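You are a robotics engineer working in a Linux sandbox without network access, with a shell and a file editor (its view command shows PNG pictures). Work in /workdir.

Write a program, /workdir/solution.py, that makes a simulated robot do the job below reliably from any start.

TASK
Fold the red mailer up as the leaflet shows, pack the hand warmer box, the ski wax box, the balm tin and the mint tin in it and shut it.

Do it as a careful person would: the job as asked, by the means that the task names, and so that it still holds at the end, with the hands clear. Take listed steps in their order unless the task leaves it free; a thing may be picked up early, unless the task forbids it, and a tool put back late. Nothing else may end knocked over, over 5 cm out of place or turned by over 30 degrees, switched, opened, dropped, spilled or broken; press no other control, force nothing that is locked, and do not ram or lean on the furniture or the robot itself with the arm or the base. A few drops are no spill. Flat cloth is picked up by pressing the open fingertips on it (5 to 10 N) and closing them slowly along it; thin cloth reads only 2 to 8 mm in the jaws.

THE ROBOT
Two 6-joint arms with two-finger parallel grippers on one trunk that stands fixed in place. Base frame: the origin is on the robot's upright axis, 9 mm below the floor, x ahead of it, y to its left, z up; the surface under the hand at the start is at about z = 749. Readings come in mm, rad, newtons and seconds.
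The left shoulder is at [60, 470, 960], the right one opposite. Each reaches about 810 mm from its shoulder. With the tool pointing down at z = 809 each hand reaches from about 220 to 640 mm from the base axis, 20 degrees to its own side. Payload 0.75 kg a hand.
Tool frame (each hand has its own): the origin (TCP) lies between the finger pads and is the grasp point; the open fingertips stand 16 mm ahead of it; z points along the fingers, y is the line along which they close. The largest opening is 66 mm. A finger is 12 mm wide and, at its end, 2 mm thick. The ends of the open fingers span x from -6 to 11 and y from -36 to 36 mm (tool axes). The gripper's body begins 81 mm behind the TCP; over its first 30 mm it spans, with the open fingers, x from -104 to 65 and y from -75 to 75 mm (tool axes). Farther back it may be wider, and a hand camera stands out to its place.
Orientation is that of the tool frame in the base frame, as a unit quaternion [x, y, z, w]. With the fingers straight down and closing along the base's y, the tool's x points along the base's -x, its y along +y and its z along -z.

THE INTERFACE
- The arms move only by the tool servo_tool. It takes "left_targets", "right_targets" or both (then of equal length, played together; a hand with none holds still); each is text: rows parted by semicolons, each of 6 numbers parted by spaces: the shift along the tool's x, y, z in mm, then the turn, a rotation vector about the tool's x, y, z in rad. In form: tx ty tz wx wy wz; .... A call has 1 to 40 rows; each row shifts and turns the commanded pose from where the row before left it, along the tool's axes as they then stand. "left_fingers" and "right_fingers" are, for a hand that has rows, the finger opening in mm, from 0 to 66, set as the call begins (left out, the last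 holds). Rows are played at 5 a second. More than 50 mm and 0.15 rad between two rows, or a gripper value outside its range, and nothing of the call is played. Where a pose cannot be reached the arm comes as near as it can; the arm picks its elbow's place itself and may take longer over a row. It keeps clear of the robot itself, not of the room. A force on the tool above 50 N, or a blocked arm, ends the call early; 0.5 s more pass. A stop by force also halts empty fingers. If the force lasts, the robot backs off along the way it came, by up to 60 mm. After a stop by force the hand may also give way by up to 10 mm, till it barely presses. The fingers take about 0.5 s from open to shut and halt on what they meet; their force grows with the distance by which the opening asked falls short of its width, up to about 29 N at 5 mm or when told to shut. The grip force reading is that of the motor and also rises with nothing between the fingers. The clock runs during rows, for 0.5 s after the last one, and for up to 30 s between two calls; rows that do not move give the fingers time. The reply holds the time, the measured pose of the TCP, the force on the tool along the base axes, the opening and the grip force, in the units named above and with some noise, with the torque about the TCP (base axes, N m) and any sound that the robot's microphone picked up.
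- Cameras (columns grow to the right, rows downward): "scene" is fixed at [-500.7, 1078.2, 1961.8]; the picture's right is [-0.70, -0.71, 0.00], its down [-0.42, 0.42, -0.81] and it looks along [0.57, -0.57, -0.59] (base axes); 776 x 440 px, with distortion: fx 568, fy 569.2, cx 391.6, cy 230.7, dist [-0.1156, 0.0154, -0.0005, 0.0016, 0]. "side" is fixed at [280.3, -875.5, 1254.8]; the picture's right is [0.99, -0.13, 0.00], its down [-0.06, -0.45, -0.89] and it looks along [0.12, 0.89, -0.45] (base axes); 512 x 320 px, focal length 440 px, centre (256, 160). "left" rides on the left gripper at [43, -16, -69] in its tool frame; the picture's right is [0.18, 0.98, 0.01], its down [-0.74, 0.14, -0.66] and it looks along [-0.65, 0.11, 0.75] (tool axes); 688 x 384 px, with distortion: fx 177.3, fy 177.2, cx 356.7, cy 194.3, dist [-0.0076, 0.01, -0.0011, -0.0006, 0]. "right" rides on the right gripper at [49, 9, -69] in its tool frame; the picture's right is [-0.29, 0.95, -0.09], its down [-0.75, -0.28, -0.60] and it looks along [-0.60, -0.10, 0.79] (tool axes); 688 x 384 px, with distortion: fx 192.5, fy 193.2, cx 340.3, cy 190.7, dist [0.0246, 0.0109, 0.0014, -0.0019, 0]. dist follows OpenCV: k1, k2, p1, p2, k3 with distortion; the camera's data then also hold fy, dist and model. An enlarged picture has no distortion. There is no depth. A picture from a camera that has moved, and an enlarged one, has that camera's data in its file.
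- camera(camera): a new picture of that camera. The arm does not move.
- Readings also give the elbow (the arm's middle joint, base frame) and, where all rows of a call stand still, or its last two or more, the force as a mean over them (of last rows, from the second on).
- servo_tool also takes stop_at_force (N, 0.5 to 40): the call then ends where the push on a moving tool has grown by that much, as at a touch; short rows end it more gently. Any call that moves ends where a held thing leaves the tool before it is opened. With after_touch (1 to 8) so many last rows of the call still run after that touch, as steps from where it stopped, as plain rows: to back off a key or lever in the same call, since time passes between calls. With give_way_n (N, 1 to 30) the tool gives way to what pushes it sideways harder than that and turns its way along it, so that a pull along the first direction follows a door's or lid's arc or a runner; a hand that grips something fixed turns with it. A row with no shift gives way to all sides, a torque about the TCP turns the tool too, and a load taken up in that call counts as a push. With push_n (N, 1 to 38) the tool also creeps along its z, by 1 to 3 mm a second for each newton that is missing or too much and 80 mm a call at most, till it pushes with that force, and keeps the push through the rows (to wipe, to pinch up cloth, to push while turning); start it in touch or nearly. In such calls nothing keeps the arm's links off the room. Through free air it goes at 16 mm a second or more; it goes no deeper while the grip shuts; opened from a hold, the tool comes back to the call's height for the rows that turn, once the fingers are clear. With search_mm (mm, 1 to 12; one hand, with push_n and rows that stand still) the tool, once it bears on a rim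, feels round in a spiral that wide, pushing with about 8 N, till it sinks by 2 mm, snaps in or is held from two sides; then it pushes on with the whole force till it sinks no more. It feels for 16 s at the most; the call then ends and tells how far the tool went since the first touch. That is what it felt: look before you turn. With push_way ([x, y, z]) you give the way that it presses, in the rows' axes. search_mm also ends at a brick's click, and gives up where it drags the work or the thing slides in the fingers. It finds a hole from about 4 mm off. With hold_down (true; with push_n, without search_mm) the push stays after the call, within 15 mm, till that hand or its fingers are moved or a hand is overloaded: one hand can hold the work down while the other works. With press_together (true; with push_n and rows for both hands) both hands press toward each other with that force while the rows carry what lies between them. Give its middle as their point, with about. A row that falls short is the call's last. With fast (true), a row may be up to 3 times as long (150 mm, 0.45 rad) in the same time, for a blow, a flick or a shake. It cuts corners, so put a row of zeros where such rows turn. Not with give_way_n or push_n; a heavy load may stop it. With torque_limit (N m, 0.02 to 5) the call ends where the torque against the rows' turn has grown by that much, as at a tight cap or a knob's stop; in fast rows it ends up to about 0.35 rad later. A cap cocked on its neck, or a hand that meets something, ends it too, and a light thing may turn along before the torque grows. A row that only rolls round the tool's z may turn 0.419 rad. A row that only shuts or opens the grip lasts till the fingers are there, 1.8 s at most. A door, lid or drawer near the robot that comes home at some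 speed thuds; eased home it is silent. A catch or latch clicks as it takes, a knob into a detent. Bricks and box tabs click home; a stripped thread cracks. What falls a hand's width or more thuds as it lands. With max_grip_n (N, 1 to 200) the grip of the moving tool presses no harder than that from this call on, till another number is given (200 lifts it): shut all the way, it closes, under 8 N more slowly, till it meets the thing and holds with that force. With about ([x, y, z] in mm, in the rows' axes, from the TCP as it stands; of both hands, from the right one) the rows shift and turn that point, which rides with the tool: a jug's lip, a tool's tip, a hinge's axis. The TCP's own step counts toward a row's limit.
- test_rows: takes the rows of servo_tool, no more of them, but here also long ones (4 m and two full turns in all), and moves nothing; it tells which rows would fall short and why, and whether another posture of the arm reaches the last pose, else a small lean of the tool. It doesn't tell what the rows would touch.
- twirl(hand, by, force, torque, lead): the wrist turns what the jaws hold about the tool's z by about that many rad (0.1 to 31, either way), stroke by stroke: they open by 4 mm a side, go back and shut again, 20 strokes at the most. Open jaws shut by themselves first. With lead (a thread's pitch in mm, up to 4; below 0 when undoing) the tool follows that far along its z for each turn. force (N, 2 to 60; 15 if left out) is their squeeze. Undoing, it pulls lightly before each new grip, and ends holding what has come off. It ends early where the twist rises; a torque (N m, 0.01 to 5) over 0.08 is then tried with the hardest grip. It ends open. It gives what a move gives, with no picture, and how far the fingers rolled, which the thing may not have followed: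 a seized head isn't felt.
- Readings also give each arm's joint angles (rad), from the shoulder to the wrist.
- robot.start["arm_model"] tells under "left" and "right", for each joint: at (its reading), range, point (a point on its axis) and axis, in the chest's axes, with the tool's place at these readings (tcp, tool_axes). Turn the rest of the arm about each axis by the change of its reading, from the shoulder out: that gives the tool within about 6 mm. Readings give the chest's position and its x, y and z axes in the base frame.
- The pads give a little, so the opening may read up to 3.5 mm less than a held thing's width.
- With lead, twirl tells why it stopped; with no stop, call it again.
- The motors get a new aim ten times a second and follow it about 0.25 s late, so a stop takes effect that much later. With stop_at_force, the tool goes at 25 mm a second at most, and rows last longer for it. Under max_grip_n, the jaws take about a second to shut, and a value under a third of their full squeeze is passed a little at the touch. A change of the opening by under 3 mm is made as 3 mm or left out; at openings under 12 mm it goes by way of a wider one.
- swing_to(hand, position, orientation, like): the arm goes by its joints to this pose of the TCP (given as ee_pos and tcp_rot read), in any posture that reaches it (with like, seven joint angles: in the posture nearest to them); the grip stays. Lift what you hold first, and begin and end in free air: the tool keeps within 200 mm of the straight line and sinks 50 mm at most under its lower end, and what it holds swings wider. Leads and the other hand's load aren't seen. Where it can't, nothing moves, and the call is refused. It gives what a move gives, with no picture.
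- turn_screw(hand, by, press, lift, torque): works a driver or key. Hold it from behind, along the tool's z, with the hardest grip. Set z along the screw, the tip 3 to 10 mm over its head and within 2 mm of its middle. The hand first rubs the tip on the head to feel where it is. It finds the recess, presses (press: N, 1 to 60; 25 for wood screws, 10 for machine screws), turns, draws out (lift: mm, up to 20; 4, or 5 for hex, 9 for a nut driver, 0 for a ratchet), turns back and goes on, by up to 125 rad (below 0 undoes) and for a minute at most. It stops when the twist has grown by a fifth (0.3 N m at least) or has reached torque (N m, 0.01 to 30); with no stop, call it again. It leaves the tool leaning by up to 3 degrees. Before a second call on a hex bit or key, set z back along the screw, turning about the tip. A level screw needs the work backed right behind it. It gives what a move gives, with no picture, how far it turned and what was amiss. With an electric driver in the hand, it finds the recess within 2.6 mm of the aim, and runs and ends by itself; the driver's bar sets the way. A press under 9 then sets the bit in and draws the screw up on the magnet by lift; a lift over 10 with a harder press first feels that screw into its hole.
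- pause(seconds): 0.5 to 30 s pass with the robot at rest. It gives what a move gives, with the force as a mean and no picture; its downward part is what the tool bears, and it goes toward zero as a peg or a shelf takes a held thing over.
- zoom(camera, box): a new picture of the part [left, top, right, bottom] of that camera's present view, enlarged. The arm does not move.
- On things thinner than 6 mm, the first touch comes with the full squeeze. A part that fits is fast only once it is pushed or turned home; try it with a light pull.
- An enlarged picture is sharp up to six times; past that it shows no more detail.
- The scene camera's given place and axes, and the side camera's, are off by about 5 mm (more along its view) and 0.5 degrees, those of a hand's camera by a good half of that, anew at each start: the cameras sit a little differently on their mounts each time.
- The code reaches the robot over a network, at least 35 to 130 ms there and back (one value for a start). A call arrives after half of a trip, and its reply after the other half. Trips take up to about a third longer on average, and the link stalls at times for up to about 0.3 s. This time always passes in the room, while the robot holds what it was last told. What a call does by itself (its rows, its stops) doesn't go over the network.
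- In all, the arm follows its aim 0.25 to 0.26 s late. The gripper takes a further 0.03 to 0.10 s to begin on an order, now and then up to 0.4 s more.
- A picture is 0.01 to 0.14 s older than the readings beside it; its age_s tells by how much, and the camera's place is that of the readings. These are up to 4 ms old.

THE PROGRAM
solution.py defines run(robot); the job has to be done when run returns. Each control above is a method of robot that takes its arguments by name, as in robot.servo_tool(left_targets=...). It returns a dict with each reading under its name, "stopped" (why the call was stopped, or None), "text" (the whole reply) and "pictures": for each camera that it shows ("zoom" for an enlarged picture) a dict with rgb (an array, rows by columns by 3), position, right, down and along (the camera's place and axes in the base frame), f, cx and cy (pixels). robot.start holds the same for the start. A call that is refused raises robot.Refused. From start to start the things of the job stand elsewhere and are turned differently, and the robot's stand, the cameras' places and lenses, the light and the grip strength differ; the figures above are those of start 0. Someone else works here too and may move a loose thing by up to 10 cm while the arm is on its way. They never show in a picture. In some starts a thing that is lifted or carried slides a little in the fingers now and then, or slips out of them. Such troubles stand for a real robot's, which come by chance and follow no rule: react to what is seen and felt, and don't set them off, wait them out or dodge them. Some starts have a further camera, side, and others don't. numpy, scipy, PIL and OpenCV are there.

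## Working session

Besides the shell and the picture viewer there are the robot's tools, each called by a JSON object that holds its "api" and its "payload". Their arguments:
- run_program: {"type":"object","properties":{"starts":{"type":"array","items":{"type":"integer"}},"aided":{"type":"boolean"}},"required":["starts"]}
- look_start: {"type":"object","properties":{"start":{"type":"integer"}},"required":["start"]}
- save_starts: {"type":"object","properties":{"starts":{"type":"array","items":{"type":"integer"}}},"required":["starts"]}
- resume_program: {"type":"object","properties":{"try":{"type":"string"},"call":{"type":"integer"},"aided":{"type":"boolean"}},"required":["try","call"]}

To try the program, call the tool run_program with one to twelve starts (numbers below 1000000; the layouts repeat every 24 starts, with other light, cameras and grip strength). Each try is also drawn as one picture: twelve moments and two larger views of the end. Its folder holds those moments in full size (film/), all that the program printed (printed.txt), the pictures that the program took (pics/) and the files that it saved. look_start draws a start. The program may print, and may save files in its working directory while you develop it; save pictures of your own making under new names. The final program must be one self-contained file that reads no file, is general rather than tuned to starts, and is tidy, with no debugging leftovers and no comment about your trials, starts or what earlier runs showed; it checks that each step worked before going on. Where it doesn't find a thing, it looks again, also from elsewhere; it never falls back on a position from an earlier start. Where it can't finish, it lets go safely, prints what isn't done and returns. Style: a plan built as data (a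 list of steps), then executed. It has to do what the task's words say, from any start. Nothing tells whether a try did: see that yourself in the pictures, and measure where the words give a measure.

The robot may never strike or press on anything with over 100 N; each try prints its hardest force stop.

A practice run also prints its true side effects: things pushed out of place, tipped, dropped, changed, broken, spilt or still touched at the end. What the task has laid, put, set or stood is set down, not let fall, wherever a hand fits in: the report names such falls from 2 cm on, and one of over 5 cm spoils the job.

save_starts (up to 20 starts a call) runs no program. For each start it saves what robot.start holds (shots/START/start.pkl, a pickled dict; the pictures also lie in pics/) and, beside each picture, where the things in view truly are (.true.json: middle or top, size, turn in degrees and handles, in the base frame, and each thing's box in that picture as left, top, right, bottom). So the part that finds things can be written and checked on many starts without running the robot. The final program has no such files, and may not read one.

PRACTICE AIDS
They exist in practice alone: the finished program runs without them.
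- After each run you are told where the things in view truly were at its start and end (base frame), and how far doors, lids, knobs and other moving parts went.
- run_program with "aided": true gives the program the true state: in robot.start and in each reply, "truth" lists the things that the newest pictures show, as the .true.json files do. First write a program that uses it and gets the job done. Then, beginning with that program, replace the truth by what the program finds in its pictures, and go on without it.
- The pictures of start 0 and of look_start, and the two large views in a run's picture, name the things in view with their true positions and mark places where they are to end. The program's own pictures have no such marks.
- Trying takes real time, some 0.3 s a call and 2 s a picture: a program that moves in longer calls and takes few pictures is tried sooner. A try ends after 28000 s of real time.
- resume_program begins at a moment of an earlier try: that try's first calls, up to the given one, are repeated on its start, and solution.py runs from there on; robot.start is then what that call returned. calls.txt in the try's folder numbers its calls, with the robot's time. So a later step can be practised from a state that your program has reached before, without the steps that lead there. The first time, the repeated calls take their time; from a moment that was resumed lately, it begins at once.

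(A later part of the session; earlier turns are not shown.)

```bash
cd /workdir && cat src/57_handler.py src/60_folds.py
```

```text
# ---------------------------------------------------------------- taking hold of the mailer and shifting it

WORK_PLACE, LEEWAY = vec(395, -25, -95), vec(25, 40, 12)      # x, y and turn of the mailer that suit both arms
MIDDLE = vec(0, 60, 0)               # of the flat blank
CRANK = 40                           # degrees by which the hand tips to lift a flat flap
SETTING = 8                          # seconds for which a crease is held, so that it springs back less
LIFTED = 12                          # degrees from which a finger gets under a flap

# Flaps with a free edge: a point on the crease, the length from there to the edge, and where to pinch the flap.
Flap = collections.namedtuple("Flap", "root length grips toward")
FLAPS = {"front": Flap((0, -51.5), 57.2, [(30, -91), (-30, -91)], -90),
         "back ear+": Flap((90, 73), 46.5, [(121, 73)], 0), "back ear-": Flap((-90, 73), 46.5, [(-121, 73)], 180),
         "front ear+": Flap((90, -73), 46.5, [(121, -73)], 0), "front ear-": Flap((-90, -73), 46.5, [(-121, -73)], 180),
         "wing+": Flap((82, 169), 48.7, [(114, 169)], 0), "wing-": Flap((-82, 169), 48.7, [(-114, 169)], 180),
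         "tuck": Flap((0, 208.5), 51.2, [(0, 243)], 90)}


class Pinch(Way):
    """A way to take a panel by its faces, with the hand set as for the first key, and to lead it through the rest:
    one leg for each key, and a last one that carries the mailer through the poses of a route."""

    def __init__(self, hand, folds, panel, at, toward, *keys, route=(), rolls=ROLLS):
        self.folds, self.legs, self.route = {**folds, **keys[0]}, [], route
        held = pinch_pose(self.folds, panel, at, toward)
        first = pose(p=tip_of(pinch_pose(folds, panel, at, toward)) - tip_of(held)) @ held
        poses, scenes = [backed(first, 30), first, held], [card(folds, panel)] * 2 + [card(self.folds, panel)]
        for key in keys[1:]:
            between = stages(self.folds, key)
            self.folds = between[-1]
            self.legs.append([pinch_pose(f, panel, at, toward) for f in between])
            poses, scenes = poses + self.legs[-1], scenes + [card(f, panel) for f in between]
        if route:
            self.legs.append([T @ poses[-1] for T in route])
            poses, scenes = poses + self.legs[-1], scenes + [apply(T, scenes[-1]) for T in route]
        self.folds = {crease: self.folds[crease] for key in keys for crease in key}
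        super().__init__(hand, poses + [backed(poses[-1], 35)], 6, scenes + scenes[-1:], rolls=rolls)


class Handler(Mover):
    """Takes hold of the card, and shifts the mailer to where the arms have room for the next fold."""

    def pinch(self, way, opening=26, first=True):
        """Take hold of the card. first: the other hand does not hold it."""
        if first:
            self.withdraw(OTHER[way.hand])
        self.begin([way], opening)
        if first:
            self.glance(way.hand)
        self.work({way.hand: way.poses[1:2]}, step=8)
        self.work({way.hand: [way.poses[2]] * 3}, opening=0, max_grip_n=200)
        if not 0.8 < self.arms[way.hand].width < 4.5:
            raise Trouble("the fingers missed the card")

    def lead_on(self, way, presses=()):
        """presses: for each leg after which the crease is given time to set, the force that holds it down."""
        self.folds.update(way.folds)
        for leg, press in itertools.zip_longest(way.legs, presses):
            self.work({way.hand: leg}, step=12, push=(0, 0, -(press or 0)))
            if press is not None:
                self.wait(SETTING)

    def let_go(self, hand, opening=26, by=35):
        arm = self.arms[hand]
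        self.grip(hand, opening)
        self.move({hand: [backed(arm.true_pose(arm.aim), by)]}, step=12)

    def fold(self, way, *presses, first=True):
        self.pinch(way, first=first)
        self.lead_on(way, presses)
        self.let_go(way.hand)

    def cranking(self, flap):
        """Ways to lift a flat flap. A fingertip that bears on a crease sticks in it, so it is set well behind."""
        root, length, grips, _ = FLAPS[flap]
        along, inward = PANELS[flap][2][:2], np.cross(PANELS[flap][2], EZ)[:2]
        behind = max(5.5, 61 - length) + self.random.uniform(-1, 1)
        places = [root + along * (along @ np.subtract(grip, root)) + inward * behind for grip in grips]
        around = card(self.folds, *[c for c, T in panel_poses(self.folds).items() if T[2, 2] > 0.98], flap)
        stances = [functools.partial(crank_pose, flap, at, lean) for at in places for lean in (0, 20, -20)]
        return [Way(hand, [stance(0, 66, 25), stance(0, 66), stance(CRANK, 66), stance(20, 66, 45)], 66, [around] * 4,
                    bears=(*stance.args[1], 0), note=(flap, stance)) for hand in HANDS for stance in stances]

    def crank(self, way):
        """Lift a flat flap off the table: one fingertip pins the card down, the other draws the flap's edge up."""
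        hand, (flap, stance) = way.hand, way.note
        arm, least = self.arms[hand], FLAPS[flap].length + 0.5
        push = self.box[:3, :3] @ np.cross(PANELS[flap][2], EZ) - 25 * EZ
        self.withdraw(OTHER[hand])
        self.begin([way])
        self.glance(hand)
        down = stance(self.random.uniform(-1.7, -1.1), arm.width)
        self.work({hand: [raised(down, 8)]})
        self.work({hand: [down]}, step=3)
        self.work({hand: [down]}, push=push * EZ)
        self.work({hand: [down] * 5}, push=push * EZ, opening=least, max_grip_n=11)
        if arm.width > least + 1.5:
            self.folds[flap] = CRANK / 2
            self.work({hand: [stance(s * CRANK, arm.width - (arm.width - least) * s * s / 2)
                              for s in np.linspace(0.1, 1, 8)]}, push=push)
            self.work({hand: [stance(CRANK, 66)] * 3}, opening=66)
            self.work({hand: [stance(CRANK, 66, 10), way.poses[-1]]})
        else:
            self.work({hand: [raised(down, 25)]})
        self.look(hand, flap)

    def standing(self, box, shape, things):
        """How well the mailer lies at this pose: clear of other things, and with its floor on the table."""
        gap = things.query(apply(box, shape), distance_upper_bound=30)[0].min()
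        return min(1, (gap - 8) / 18, (self.on_table(apply(box, CARD_POINTS["floor"])) + 25) / 30)

    def routes(self, goal, sense):
        """Rows of poses by which the mailer gets to a pose without brushing anything, turning in this sense."""
        shape, things = card(self.folds)[::2], cKDTree(self.things)
        first, last = [np.r_[apply(T, MIDDLE)[:2], heading(T)] for T in (self.box, goal)]
        last[2] = first[2] + sense * ((sense * (last[2] - first[2]) + 30) % 360 - 30)
        need = min(0.3, self.standing(self.box, shape, things) - 0.25)
        for k in range(120):
            via = (first + last) / 2 + self.random.normal(size=3) * (8, 8, 2) * min(k, 12)
            route = [self.placed(*at) @ pose(p=-MIDDLE) for a, b in ((first, via), (via, last))
                     for at in np.linspace(a, b, 2 + int(np.linalg.norm((a - b) * (1, 1, 3)) / 25))[1:]]
            if all(self.standing(T, shape, things) > need for T in route):
                yield route

    def holds(self):
        """How the mailer can be held as it is folded now: arguments for a Pinch."""
        holds = [(name, at, flap.toward + skew, {name: max(50, self.folds[name])}) for name, flap in FLAPS.items()
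                 if self.folds[name] > LIFTED for at in flap.grips for skew in (0, 35, -35)]
        by_wall = [hold for hold in holds if hold[0] == "front"]
        return by_wall if self.folds["front"] > 55 else holds + [(*hold, {"front": 90}) for hold in by_wall]

    def shifting(self, goal, sense):
        """A way to slide the mailer to a pose or, if no arm can go that far, toward it; or None."""
        routes = [[inv(self.box) @ T for T in route] for route in itertools.islice(self.routes(goal, sense), 10)]
        for share, route in itertools.product((1, 0.6, 0.3), routes):
            route = route[:math.ceil(share * len(route))]
            ways = [Pinch(hand, self.folds, *hold, route=[raised(T, 3) for T in route] + route[-1:])
                    for hold in self.holds() for hand in HANDS]
            way = self.rate(ways, self.box, 0.2 * share)[1]
            if way:
                return way
        return None

    def shift(self, goal):
        """Slide the mailer to a pose by a flap; where none is to be had, lift one."""
        sense = math.copysign(1, heading(inv(self.box) @ goal))
        for _ in range(12):
            way = self.shifting(goal, sense)
            if way:
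                end = self.box @ way.route[-1]
                self.fold(way)
                self.box = end
                self.look(way.hand, *way.folds)
                if np.allclose(end, goal):
                    return
                continue
            flat = [flap for flap in FLAPS if max(self.folds[flap], self.folds["back"]) <= LIFTED]
            way = next(filter(None, (self.rate(self.cranking(flap), self.box, 0.15)[1] for flap in flat)), None)
            if way:
                self.crank(way)
            else:
                sense = -sense
        raise NoWay("there is no way to shift the mailer")

    def arrange(self, choices):
        """See that the mailer lies where the arms have room for a move. choices gives, for each part of the move,
        the ways to do it; the best way for each part is returned."""
        def merit(at, least):
            box = self.placed(*at)
            worst = min(0.8, self.standing(box, shape, things))
            for ways in parts:
                if worst > least:
                    worst = min(worst, self.rate(ways, box, least)[0])
            return worst

        for enough in (0.45, 0.25, 0.1, 0):
            parts, shape, things, place = choices(), card(self.folds)[::2], cKDTree(self.things), self.unknowns()[PLACE]
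            now = merit(place, -2)
            best = now - 0.2
            for k in range(400 * (now < enough)):
                at = (self.random.normal(WORK_PLACE, LEEWAY * (0.3 + k / 80)) if k < 240 and k % 4 < 3
                      else self.random.normal(place, LEEWAY / 3))
                detour = 0.04 * np.linalg.norm((at - WORK_PLACE) / LEEWAY)
                found = merit(at, best + detour) - detour
                if found > best + 1e-6:
                    best, place = found, at
            if now > 0 and best < now + 0.05:
                return [self.rate(ways, self.box)[1] for ways in parts]
            if merit(place, 0) <= 0:
                break
            self.shift(self.placed(*place))
        raise NoWay("the mailer has no place where the arms have room")
# ---------------------------------------------------------------- folding the walls

class Folder(Handler):
    """The moves that make a tray of the blank. The mailer is so light that it always has to be held."""

    def __init__(self, robot):
        super().__init__(robot)
        self.flattened = 0           # how often the front wall has been folded as far as it goes

    def clamping(self, side):
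        """A way to hold the mailer by a finished side wall."""
        return Way(WORKER[side], [backed(wall_grip(side), 40), wall_grip(side)], 30)

    def clamp(self, way):
        self.withdraw(OTHER[way.hand])
        self.begin([way])
        self.glance(way.hand)
        self.work({way.hand: way.poses[1:]}, step=8)
        self.grip(way.hand, 0, 20)
        if not 5 < self.arms[way.hand].width < 13:
            raise Trouble("the fingers missed the side wall")
        self.work({way.hand: way.poses[1:]}, push=(0, 0, -3))

    def raise_front(self):
        """Fold the front wall far over the floor, so that it springs back no farther than upright."""
        def choices():
            keys = {"front": max(50, self.folds["front"])}, {"front": 138}, {"front": 144}, {"front": 92}
            return [[Pinch(hand, self.folds, "front", (-30 * SIDE[hand], -88), -90 - skew * SIDE[hand], *keys)
                     for hand in HANDS for skew in (0, 30)]]

        if self.folds["front"] <= LIFTED:
            way = self.rate(self.cranking("front"), self.box, 0.15)[1] or self.arrange(lambda: [self.cranking("front")])[0]
            return self.crank(way) if self.folds["front"] <= LIFTED else None
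        way, = self.arrange(choices)
        self.fold(way, None, 22)
        self.flattened += 1
        self.look(way.hand, "front", "front ear+", "front ear-")

    def raise_back(self):
        """The back wall has no free edge, so it is led up by an ear."""
        ear, back = "back ear+", self.folds["back"]
        if back < 25 and self.folds[ear] <= LIFTED:
            return self.crank(*self.arrange(lambda: [self.cranking(ear)]))
        if back < 25:
            keys = {ear: 60}, {ear: 30, "back": 40}, {ear: 0, "back": 95}, {ear: 10, "back": 60}
        else:
            keys = {ear: 10, "back": max(58, back)}, {ear: 0, "back": 80}, {"back": 140}, {"back": 78}
        self.fold(*self.arrange(lambda: [[Pinch("right", self.folds, ear, (118, 87), 45, *keys)]]), None, 0)
        self.look("right", "back", ear)

    def steadying(self, side, route=()):
        """Ways for the hand on one side to hold the front wall upright."""
        return [Pinch(WORKER[side], self.folds, "front", (side * x, -85), -90 + side * skew, {}, {"front": 88}, route=route)
                for x, skew in ((50, 25),)]

    def fold_ears(self, side):
        """Sweep both ears of a side far in with the shut fingertips, while the other hand holds the front wall."""
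        def sweep(wall, y):
            def at(angle, out):
                return outside_point({wall: walls[wall], ear: angle}, ear, (side * (90 + out), y), 2)

            ear = wall + " ear" + TAG[side]
            first = min(self.folds[ear], 20)
            tips = [at(first - 22, 70), at(first - 35, 40)] + [at(angle, 35) for angle in np.linspace(first, 150, 11)]
            return [tool_at(p, (side, 0, 1), EY) for p in tips + [at(110, 35), at(80, 38), (side * 155, 0, 30)]]

        hand, walls = WORKER[side], {"front": 88, "back": self.folds["back"]}
        way = Way(hand, sweep("back", 71.5) + sweep("front", -71.5), 0)
        _, hold = self.arrange(lambda: [[way], self.steadying(-side)])
        self.pinch(hold)
        self.lead_on(hold)
        self.begin([way])
        self.folds.update(dict.fromkeys(ears(side), 82))
        for poses in np.split(way.poses, 2):
            self.work({hand: poses[:-3]}, step=10)
            self.wait(SETTING)
            self.work({hand: poses[-3:]}, step=10)
        self.let_go(hold.hand)
        self.look(hand, *ears(side), "back")

    def crease_strip(self, side):
        """Slide the fingers along a side strip to its top crease, and fold both that and the strip's foot. The other
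        hand tips the mailer, so that a finger gets under the strip."""
        def at_top(outer, slope, out=57.0):
            x, _, z = turn(-EY, outer) @ EX * out + (93.3, 0, 1.4)
            return scoop_pose(side, x, z, slope)

        hand = WORKER[side]
        scoop = [scoop_pose(side, x, z, 45) for x, z in ((232, 34), (226, 15), (198, 15), (175, 40))] + [at_top(35, 45)]
        bend = [at_top(50, 52), at_top(68, 68), at_top(85, 85), at_top(70, 92, 58), at_top(50, 100, 59),
                at_top(30, 108, 60), at_top(10, 112, 60), at_top(30, 105, 60), at_top(45, 98, 60)]
        way = Way(hand, scoop + bend + [backed(bend[-1], 75)], 4)
        way.scenes = [card(self.folds, *strip(side))] * len(way.poses)
        tipped = pose(p=PANELS["back"][1]) @ pose(turn(EX, -11)) @ pose(p=-PANELS["back"][1])
        _, hold = self.arrange(lambda: [[way], self.steadying(-side, [tipped])])
        self.pinch(hold)
        self.lead_on(hold)
        self.begin([way], 22)
        self.work({hand: scoop[1:3]}, step=8)
        self.work({hold.hand: hold.legs[0][-1:]}, step=8)
        self.work({hand: scoop[3:]}, step=8)
        self.grip(hand, 0)
        if not 0.8 < self.arms[hand].width < 4.5:
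            raise Trouble("the fingers missed the side strip")
        self.folds.update(zip(strip(side), (30, 57, 2)))
        self.work({hand: bend[:-2]})
        self.wait(SETTING)
        self.work({hand: bend[-2:]})
        self.let_go(hand, 24, 75)
        self.let_go(hold.hand)
        self.look(hand, *strip(side)[:2])

    def roll_strip(self, side):
        """Raise a side strip and roll it in over the ears till its tab clicks home. The ears are low enough only
        while the front and back walls stand upright, so the other hand holds up the back wall."""
        hand, outer, ear = WORKER[side], self.folds["outer" + TAG[side]], "back ear" + TAG[-side]
        rise = [straddle(side, *angles) for angles in np.linspace((min(outer, 70) - 12, 57, 2), (84, 69, 2), 6)]
        roll = [straddle(side, 88, 78, 5)] + [straddle(side, 90, 90, angle) for angle in np.linspace(10, 64, 4)]
        way = Way(hand, [backed(rise[0][0], 15)] + [T for T, _ in rise + roll] + [wall_grip(side, 17, lean=-10)], 30)
        way.scenes = [card({**self.folds, "back": 90}, *strip(side), *ears(side), "floor")] * len(way.poses)
        if ear in self.fast:
            _, hold = self.arrange(lambda: [[way], [self.clamping(-side)]])
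            self.clamp(hold)
        else:
            _, hold = self.arrange(lambda: [[way], [Pinch(OTHER[hand], self.folds, ear, (-side * 117, 87), 90 + side * 34,
                                                          {}, {ear: 80, "back": max(72, self.folds["back"])}, {"back": 90})]])
            self.pinch(hold)
            self.work({hold.hand: hold.legs[0]})
        self.begin([way], rise[-1][1])
        self.work({hand: [T for T, _ in rise]}, step=10, loose=True)
        if ear not in self.fast:
            self.work({hold.hand: hold.legs[1]})
        self.heard = ""
        self.folds.update(zip(strip(side), (52, 57, 62)))
        for T, opening in roll:
            self.work({hand: [T]}, opening=opening, step=8, loose=True, max_grip_n=10)
        self.seat_tab(side)
        self.let_go(hold.hand, 28)
        self.look(hand, *strip(side)[::2], *ears(-side), "front", "back")

    def seat_tab(self, side):
        """Squeeze a rolled wall at its foot, rock it and let it go, till its tab is heard to click; then press it home."""
        def work(T, **options):
            self.work({WORKER[side]: [T] * 3}, step=4, loose=True, **options)

        for lean in (8, 8, 12, 12, 15, 15):
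            work(wall_grip(side, 15, 26, lean=-4), opening=26)
            work(wall_grip(side, 15, 14, lean=lean), opening=0, max_grip_n=18)
            work(wall_grip(side, 17, lean=-lean))
            work(wall_grip(side, 15), push=(0, 0, -20))
            work(wall_grip(side, 16))
            work(wall_grip(side, 17), opening=26)
            if "click" in self.heard:
                self.fast |= {*strip(side), *ears(side)}
                self.folds.update(dict.fromkeys([*self.fast, "front", "back"], 90))
                break
        work(backed(wall_grip(side, 17), 70))
        if "click" in self.heard:
            on_top = pose(p=(-side * 1.5, 0, 0)) @ wall_grip(side, 63)
            work(raised(on_top, 12), opening=0)
            work(on_top)
            work(on_top, push=(0, 0, -8))
            self.wait(SETTING)
            work(raised(on_top, 25))

    def roll_side(self, side):
        outer, top, inner = strip(side)
        if self.folds[outer] < 15 and min(self.folds[ear] for ear in ears(side)) < 55:
            self.fold_ears(side)
        elif self.folds[top] + self.folds[inner] < 32:
            self.crease_strip(side)
        else:
            self.roll_strip(side)


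def strip(side):
    return [name + TAG[side] for name in ("outer", "top", "inner")]


def ears(side):
    return [name + TAG[side] for name in ("front ear", "back ear")]
```

```bash
cd /workdir && cat src/55_mover.py src/65_packer.py src/70_plan.py; cat exp/dev3.py; cat /tmp/o.py
```

```text
# ---------------------------------------------------------------- moving the goods

WORK_WIDTH = 330                     # the table is kept bare this far to either side of the robot's middle
BASE = np.eye(4)


def grasp(place, lean, tilt=0):
    """Fingers on both long sides of a thing that lies at this pose, the wrist leaning toward its near end."""
    R = turn(EY, tilt)
    return place @ tool_at((0, 0, 7 + abs(tilt) / 6), R @ turn(EX, lean) @ EZ, R @ EX)


class Mover(Surveyor):
    """Carries the goods."""

    def carrying_ways(self, good, route, leans, tilts=(0,), rolls=ROLLS):
        """Ways to pick a thing up and to take it through the poses of a route."""
        around, ways = self.card_points(), []
        lift = route[0][2, 3] - good.pose[2, 3]
        for angle, lean, tilt in itertools.product(range(0, 360, 30 if good.round else 180), leans, tilts):
            start = grasp(good.pose @ pose(turn(EZ, angle)), lean, tilt)
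            poses = [raised(start, 45), start, raised(start, lift)] + [grasp(T, lean) for T in route]
            ways += [Way(hand, poses, min(66, good.size[0] + 16), [around] * (len(poses) - 1) + [NOTHING], rolls=rolls)
                     for hand in HANDS if SIDE[hand] * good.pose[1, 3] > -150]
        return ways

    def carry(self, good, ways):
        """Pick a thing up and set it down by the best of these ways."""
        self.mind_things(but=good)
        way = self.begin(ways, frame=BASE)
        hand, arm = way.hand, self.arms[way.hand]
        above, start, *route, end = way.poses @ self.rolls[hand]
        self.move({hand: [start]}, step=8)
        self.grip(hand, 0, 9)
        if abs(arm.width - good.size[0] + 1) > 6:
            raise Trouble("the fingers missed the " + good.name)
        try:
            self.move({hand: route + [raised(end, 10)]}, step=14)
        except Trouble:
            self.swing(hand, arm.q)
            self.move({hand: [route[0], start]}, step=10)
            raise
        if arm.width < good.size[0] - 8:
            raise Trouble("the %s slipped out" % good.name)
        self.move({hand: [end]}, step=3)
        self.grip(hand, min(66, arm.width + 7))
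        self.move({hand: [route[-1]]})

    def park(self, good):
        """Set a thing down out of the way, on its own side of the table."""
        self.mind_things(but=good)
        taken = cKDTree(np.vstack([self.things, self.card_points()]) * (1, 1, 0))
        spots = block(range(240, 621, 20), np.sign(good.pose[1, 3]) * np.arange(WORK_WIDTH + 40, 500, 20), (0,))

        def is_free(place):
            points = apply(place, good.points())
            return min(self.on_table(points), *self.unsure.query(points)[0], *taken.query(points * (1, 1, 0))[0]) > 28

        spots = sorted(spots, key=lambda at: abs(abs(at[1]) - 410) + 0.3 * abs(at[0] - 400))
        places = list(filter(is_free, (self.placed(x, y, -90) for x, y, _ in spots)))[:12]
        for tilts, place in itertools.product(((0,), (12, -12)), places):
            ways = self.carrying_ways(good, [raised(place, 40), place], (0, 21, 35, 45), tilts)
            if self.rate(ways, BASE, 0.1)[1]:
                self.carry(good, ways)
                good.pose = place
                self.mind_things()
                return
        raise NoWay("there is no way to set the %s aside" % good.name)
# ---------------------------------------------------------------- packing and shutting

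class Packer(Folder):
    """The moves that fill the tray and shut its lid."""

    def in_the_way(self):
        return [good for good in self.goods
                if good.seat is None and np.abs(apply(good.pose, good.points())[:, 1]).min() < WORK_WIDTH]

    def clear_table(self):
        for good in sorted(self.in_the_way(), key=lambda good: -abs(good.pose[1, 3])):
            self.spot(good)
            try:
                self.park(good)
            except NoWay:
                continue

    def pack(self, good, side, under=None):
        """Lay a thing in one half of the tray, lengthwise from front to back."""
        z = CARD + (Good.height if under else 0)
        x = under.seat[0, 3] if under else side * (53.5 - good.size[0] / 2)
        seat, high = pose(p=(x, 2, z)), 72 - z
        self.spot(good)
        hand = HANDS[int(good.pose[1, 3] < 0)]
        route = [pose(p=(-SIDE[hand] * 190, -25, 72)), pose(p=(x, -10, 72)), raised(seat, high), seat]
        self.arrange(lambda: [[Way(hand, [grasp(T, 21) for T in route], 60, rolls=ROLLS[:1])]])
        ways = self.carrying_ways(good, [self.box @ T for T in route], (22, 27), rolls=ROLLS[:1])
        self.mind_things(but=good)
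        if not self.rate(ways, BASE)[1]:
            return self.park(good)
        self.carry(good, ways)
        good.pose, good.seat = None, seat
        self.mind_things()
        self.look(hand)

    def wing_pinching(self, side, *keys):
        return Pinch(WORKER[side], self.folds, "wing" + TAG[side], (side * 114, 172), 90 - side * 55, {}, *keys,
                     rolls=[ROLLS[side < 0]])

    def fold_flaps(self):
        """Fold the tuck flap and the lid's wings in, each while the other hand holds a wing."""
        right, left = (self.wing_pinching(side, {"wing" + TAG[side]: 112}, {"wing" + TAG[side]: 60}) for side in (1, -1))
        tuck = Pinch("left", self.folds, "tuck", (-58, 240), 158, {}, {"tuck": 128}, {"tuck": 74})
        self.arrange(lambda: [[right], [left], [tuck]])
        self.pinch(right)
        if self.folds["tuck"] < 40:
            self.fold(tuck, first=False)
        self.pinch(left, first=False)
        self.lead_on(left)
        self.lead_on(right)
        for hand in HANDS:
            self.let_go(hand)
        self.look("right", "tuck", "wing+", "wing-")

    def shut(self):
        """Lower the lid with its wings held in till the side walls keep them; then bend the tuck flap in behind the
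        front wall and press the lid down."""
        def pinned(lid, wing):
            return pinch_pose({**self.folds, "lid": lid, "wing-": wing}, "wing-", (-118, 165), 133)

        def poked(lid, wing, off=0):
            at = outside_point({**self.folds, "lid": lid, "wing+": wing}, "wing+", (118, 172), 2.5 + off)
            return tool_at(at, (0.8, 0, 0.6), EY)

        def astride(lid, tuck, out=35, opening=None, slope=None):
            folds = {**self.folds, "lid": lid, "tuck": tuck}
            on_tuck, on_lid = outside_point(folds, "tuck", (25, 208.5 + out)), outside_point(folds, "lid", (25, 175.5))
            across = unit(on_tuck - on_lid) if slope is None else turn(EX, slope) @ -EY
            opening = opening or np.linalg.norm(on_tuck - on_lid)
            return tool_at(on_lid + across * opening / 2, np.cross(across, EX) + 0.25 * EX, across), opening

        lid, wing, tuck = self.folds["lid"], self.folds["wing-"], max(60, self.folds["tuck"])
        lids = np.linspace(lid, 34, 5)[1:]
        pins = [pinned(lid, max(wing, angle)) for angle in (65, 85, 95, 96, 96)] + [pinned(a, 95) for a in lids]
        pokes = [poked(lid, angle) for angle in (45, 60, 80, 100, 115)] + [poked(a, 115) for a in lids]
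        closing = ([astride(*angles) for angles in ((34, tuck), (40, tuck + 5), (45, 88), (49, 102), (53, 116), (60, 117),
                                                    (65, 114), (70, 106, 28))]
                   + [astride(a, 90, opening=opening, slope=slope)
                      for a, opening, slope in ((70, 50, 20), (70, 66, 20), (80, 66, 8), (90, 66, 0))])
        first, last = pinned(lid, wing), closing[-1][0]
        pin = Way("left", [backed(first, 35), first, first] + pins, 20, rolls=ROLLS[1:])
        poke = Way("right", [poked(lid, min(40, self.folds["wing+"]), 15)] + pokes, 0, rolls=ROLLS[:1])
        close = Way("right", [backed(closing[0][0], 35)] + [T for T, _ in closing], closing[0][1])
        self.arrange(lambda: [[pin], [close], [poke]])
        self.pinch(pin, 22)
        self.begin([poke])
        self.work({"left": pins, "right": pokes}, step=6, loose=True)
        self.work({"left": [pinned(34, 91)] * 2, "right": [poked(34, 88), poked(34, 88, 40)]}, loose=True)
        self.folds.update({"lid": 34, "wing+": 88, "wing-": 90})
        self.begin([close])
        self.work({"right": close.poses[1:2]}, step=6)
        self.let_go("left", 12, 25)
        self.work({"left": [pose(p=(-50, 0, 20)) @ backed(pinned(34, 90), 25)]})
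        for T, opening in closing[1:]:
            self.work({"right": [T]}, opening=opening, step=6, loose=True, max_grip_n=15)
        self.work({"right": [last] * 2}, push=(0, 0, -10))
        self.folds.update({"lid": 90, "tuck": 90})
        self.work({"right": [raised(last, 60)]})
        self.look("right", "lid", "tuck", "wing+", "wing-")

    def release(self):
        """Open each hand that is at work and draw it back."""
        for hand, arm in self.arms.items():
            around = np.vstack([self.card_points(), self.things])
            if self.clearance(hand, arm.q, arm.width, around) < 15:
                with contextlib.suppress(Trouble):
                    self.swing(hand, arm.q)
                    self.grip(hand, min(66, arm.width + 18))
                T = arm.true_pose()
                for away in (backed(T, 60), raised(backed(T, 35), 25), raised(T, 50), backed(T, 25)):
                    with contextlib.suppress(Trouble):
                        self.swing(hand, arm.q)
                        self.move({hand: [away]}, step=10, loose=True)
                        break

    def recover(self):
        """After a move has failed: let go and see how things stand."""
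        if self.unsure is not None:
            self.release()
            self.mind_things()
            with contextlib.suppress(Trouble):
                self.look("right", *CREASES)
# ---------------------------------------------------------------- the plan

Step = collections.namedtuple("Step", "what move done")
ROUNDS = 7                           # a step's move is repeated till the step is done, at most so often


def make_plan(p):
    def folded(least, *creases):
        return lambda: min(p.folds[crease] for crease in creases) >= least

    def packing(good, side, under=None):
        return Step("pack the " + good.name, lambda: p.pack(good, side, under), lambda: good.seat is not None)

    warmer, wax, balm, mint = p.goods
    return [
        Step("find the mailer and the things to pack", p.survey, lambda: p.unsure is not None),
        Step("clear the middle of the table", p.clear_table, lambda: not p.in_the_way()),
        Step("fold the front wall up", p.raise_front, lambda: p.folds["front"] >= 90 - 8 * p.flattened),
        Step("fold the back wall up", p.raise_back, folded(54, "back")),
        Step("fold the left ears in", lambda: p.fold_ears(-1), folded(55, *ears(-1))),
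        Step("fold the right ears in", lambda: p.fold_ears(1), folded(55, *ears(1))),
        Step("raise the right side wall and roll it in", lambda: p.roll_side(1), lambda: "inner+" in p.fast),
        Step("raise the left side wall and roll it in", lambda: p.roll_side(-1), lambda: "inner-" in p.fast),
        packing(warmer, -1),
        packing(wax, 1),
        packing(balm, -1, warmer),
        packing(mint, 1, wax),
        Step("fold the tuck flap and the lid's wings", p.fold_flaps, folded(40, "tuck", "wing+", "wing-")),
        Step("shut the lid", p.shut, folded(84, "lid")),
    ]


def run(robot):
    packer = Packer(robot)
    plan = make_plan(packer)
    for k, step in enumerate(plan):
        for _ in range(ROUNDS):
            if not step.done() and not packer.lost:
                try:
                    step.move()
                except Trouble as trouble:
                    print("While trying to %s: %s." % (step.what, trouble))
                    packer.recover()
        if not step.done() or packer.lost:
            print("Not done: " + "; ".join(step.what for step in plan[k:]) + ".")
            break
    else:
        print("The mailer is folded, packed and shut.")
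    for hand in HANDS:
        with contextlib.suppress(Trouble):
            packer.withdraw(hand)
import pickle,traceback,time,sys
np.set_printoptions(precision=1,suppress=True,linewidth=200)
NAMES={'front wall':'front','back wall':'back','lid':'lid','tuck flap':'tuck'}
for a,b in (('left','-'),('right','+')):
    for c,d in (('outer wall','outer'),('wall top','top'),('inner wall','inner'),('front ear','front ear'),('back ear','back ear'),('lid wing','wing')): NAMES[a+' '+c]=d+b
def short(k): return k.replace('front ear','fe').replace('back ear','be').replace('outer','o').replace('inner','i').replace('top','t').replace('wing','w').replace('front','F').replace('back','B')
LOG=open('log.txt','w',buffering=1)
def say(*a): LOG.write(' '.join(map(str,a))+'\n')
def print(*a): say('##',*a)
SHOWN={};STOP_AFTER=3;STOP_AT=None;STATE=None
class Stop(Exception): pass
class Count:
    def __init__(s,r): s.r=r;s.n=0;s.start=r.start;s.Refused=r.Refused
    def __getattr__(s,k):
        def f(**a): s.n+=1;return getattr(s.r,k)(**a)
        return f
Plain=Packer
class Packer(Plain):
    def __init__(s,robot):
        global P;P=s
        s.tfolds=dict.fromkeys(CREASES,0.);s.titems={};s.tbox=None;s.shots=[];s.off=np.eye(4);s.troubles=0;s.states={};s.m=None
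        super().__init__(Count(robot))
        if STATE: s.restore(pickle.loads(STATE))
        s.take(robot.start)
    def state(s):
        d={k:v for k,v in s.__dict__.items() if k not in ('robot','arms','latest','shots','goods','states','last','heard','unsure')}
        d['goods']=[g.__dict__ for g in s.goods];d['unsure']=s.unsure.data[::2].astype(np.float32) if s.unsure else None;d['arms']={h:a.__dict__ for h,a in s.arms.items()};d['n']=s.robot.n
        return pickle.dumps(d)
    def restore(s,d):
        for g,v in zip(s.goods,d.pop('goods')): g.__dict__.update(v)
        for h,v in d.pop('arms').items(): s.arms[h].__dict__.update(v)
        s.robot.n=d.pop('n')+2;s.__dict__.update(d);s.unsure=cKDTree(s.unsure)
    def take(s,r):
        super().take(r);s.t=r.get('time_s',0);s.fresh=set();s.last=r;s.truth(r)
        ex=[l for l in r['text'].split('\n') if not l.startswith(('left_','right_','time_s','chest','left joints','right joints','stops so'))]
        if ex: say('  TEXT',str(ex).replace('; the commanded pose is now the measured one','')[:160])
    def truth(s,r):
        for t in r.get('truth',[]):
            if t['name']=='red mailer': s.tbox=pose(turn(EZ,t['yaw']),(*t['centre'][:2],t['centre'][2]-1.4));s.m=(t['centre'],t['yaw'],t['tilt'])
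            elif 'now' in t: s.tfolds[NAMES[t['name'][11:]]]=t['now'];s.fresh.add(NAMES[t['name'][11:]])
            elif 'centre' in t:
                o=s.titems.get(t['name'],t);s.titems[t['name']]=t
                if np.abs(vec(*o['centre'])-t['centre']).max()>2: say('  moved',t['name'],t['centre'],t['yaw'],t.get('tilt'),'in box',apply(inv(s.tbox),t['centre']))
    def photograph(s,hand,margin=4):
        r=s.robot.camera(camera=hand);pic=r['pictures'][hand];s.truth(r)
        s.shots.append(dict(hand=hand,pic={**pic,'rgb':None},n=s.robot.n,arms={h:(a.q,a.width) for h,a in s.arms.items()},t=s.t,tbox=s.tbox,tfolds=dict(s.tfolds),fresh=set(s.fresh),x=s.unknowns(),items=dict(s.titems),off=s.off,why=[f.name for f in traceback.extract_stack()][-6:]))
        s.shots[-1]['png']=cv2.imencode('.png',np.asarray(pic['rgb']))[1]
        view=s.latest[hand]=View(pic,s.arms[hand]);s.screen(view,margin)
        if hand in s.redness: view.judge(*s.redness[hand])
        return view
    def calibrate(s):
        v=super().calibrate()
        if s.m: s.off=s.box@inv(s.tbox);say('# cal',s.box[:3,3]-s.tbox[:3,3])
        return v
    def err(s,least=0):
        if not s.m: return ''
        D=inv(s.off@s.tbox)@s.box;return ('d%d,%d,%d'%tuple(np.round([*D[:2,3],heading(D)])) if np.abs([*D[:2,3],heading(D)]).max()>=least else '')+(' tilt%d'%s.m[2] if s.m[2]>1 else '')
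    def look(s,h,*c):
        n=len(s.shots);who=sys._getframe(1).f_code.co_name;t0=time.process_time();x0=s.unknowns()
        try: super().look(h,*c)
        finally:
            for sh in s.shots[n:]: sh['look']=(n,c,x0)
            fr=set().union(*[sh['fresh'] for sh in s.shots[n:]])
            say('# %s c%d t%d v%d:%d cpu%d'%(who,s.robot.n,s.t,n,len(s.shots)-n,time.process_time()-t0),'(%.0f %.0f %.0f)'%tuple(s.unknowns()[:3]),s.err(),' '.join('%s=%.0f'%(short(k),v)+('/%.0f'%s.tfolds[k] if k in fr and abs(v-s.tfolds[k])>3 else '') for k,v in s.folds.items() if (k in c and len(c)<16) or (k in fr and abs(v-s.tfolds[k])>5) or abs(v-x0[4+CREASES.index(k)])>5))
        s.states[s.robot.n]=s.state()
        if STOP_AT and STOP_AT(s): raise Stop()
    def glance(s,h):
        try: super().glance(h)
        finally: say('   glance v%d %.2f'%(len(s.shots)-1,s.missing))
    def spot(s,g):
        n=len(s.shots);super().spot(g);t=s.titems.get(g.name)
        if t: say(' spot',g.name,len(s.shots)-n,g.pose[:2,3]-apply(s.off,t['centre'])[:2],g.size-t['size'][1::-1],'%.0f'%((heading(g.pose)-t['yaw'])%180-90))
    def play(s,aims,*a,**k):
        try: super().play(aims,*a,**k)
        finally:
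            f=sys._getframe(1)
            while f.f_code.co_name in ('move','work','grip'): f=f.f_back
            if f.f_code.co_name not in ('look','travel','spot','look_round'):
                s.line(f.f_code.co_name,aims)
    def line(s,name,hands):
        ch={k:v for k,v in s.tfolds.items() if abs(v-SHOWN.get(k,0))>=1.5};SHOWN.update(ch)
        say('  ',name[:5],'c%d'%s.robot.n,*['%s %d,%d,%d w%.1f'%(h[0],*np.round(tip_of(inv(s.box)@a.true_pose())-tip_of(inv(s.box)@a.true_pose(a.aim))),a.width) for h in hands for a in [s.arms[h]]],s.err(3),' '.join('%s=%.0f'%(short(k),v) for k,v in ch.items()));SHOWN['name']=name
    def recover(s):
        e=sys.exc_info()[1];say('## at',[(f.name,f.lineno) for f in traceback.extract_tb(e.__traceback__)][1:],'c%d'%s.robot.n)
        s.troubles+=1
        if s.troubles>=STOP_AFTER: raise Stop()
        super().recover()
plain_run=run
def run(robot):
    if STATE: robot.start['pictures']={h:robot.camera(camera=h)['pictures'][h] for h in HANDS};d=pickle.loads(STATE)['arms'];[robot.start.setdefault(h+k,v) for h in HANDS for k,v in (('_joint angles',np.insert(d[h]['q']*vec(*[-SIDE[h],1,1,-SIDE[h],1,-SIDE[h]]),2,0)),('_gripper_width',66),('_force',[0,0,0]))]
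    try: plain_run(robot)
    except Stop: say('## stop')
    except Exception as e: say('## CRASH',traceback.format_exc()[-900:])
    pickle.dump(dict(shots=P.shots,x=P.unknowns(),redness=P.redness,start=robot.start),open('shots.pkl','wb'));pickle.dump(P.states,open('states.pkl','wb'))
STOP_AFTER=3
```

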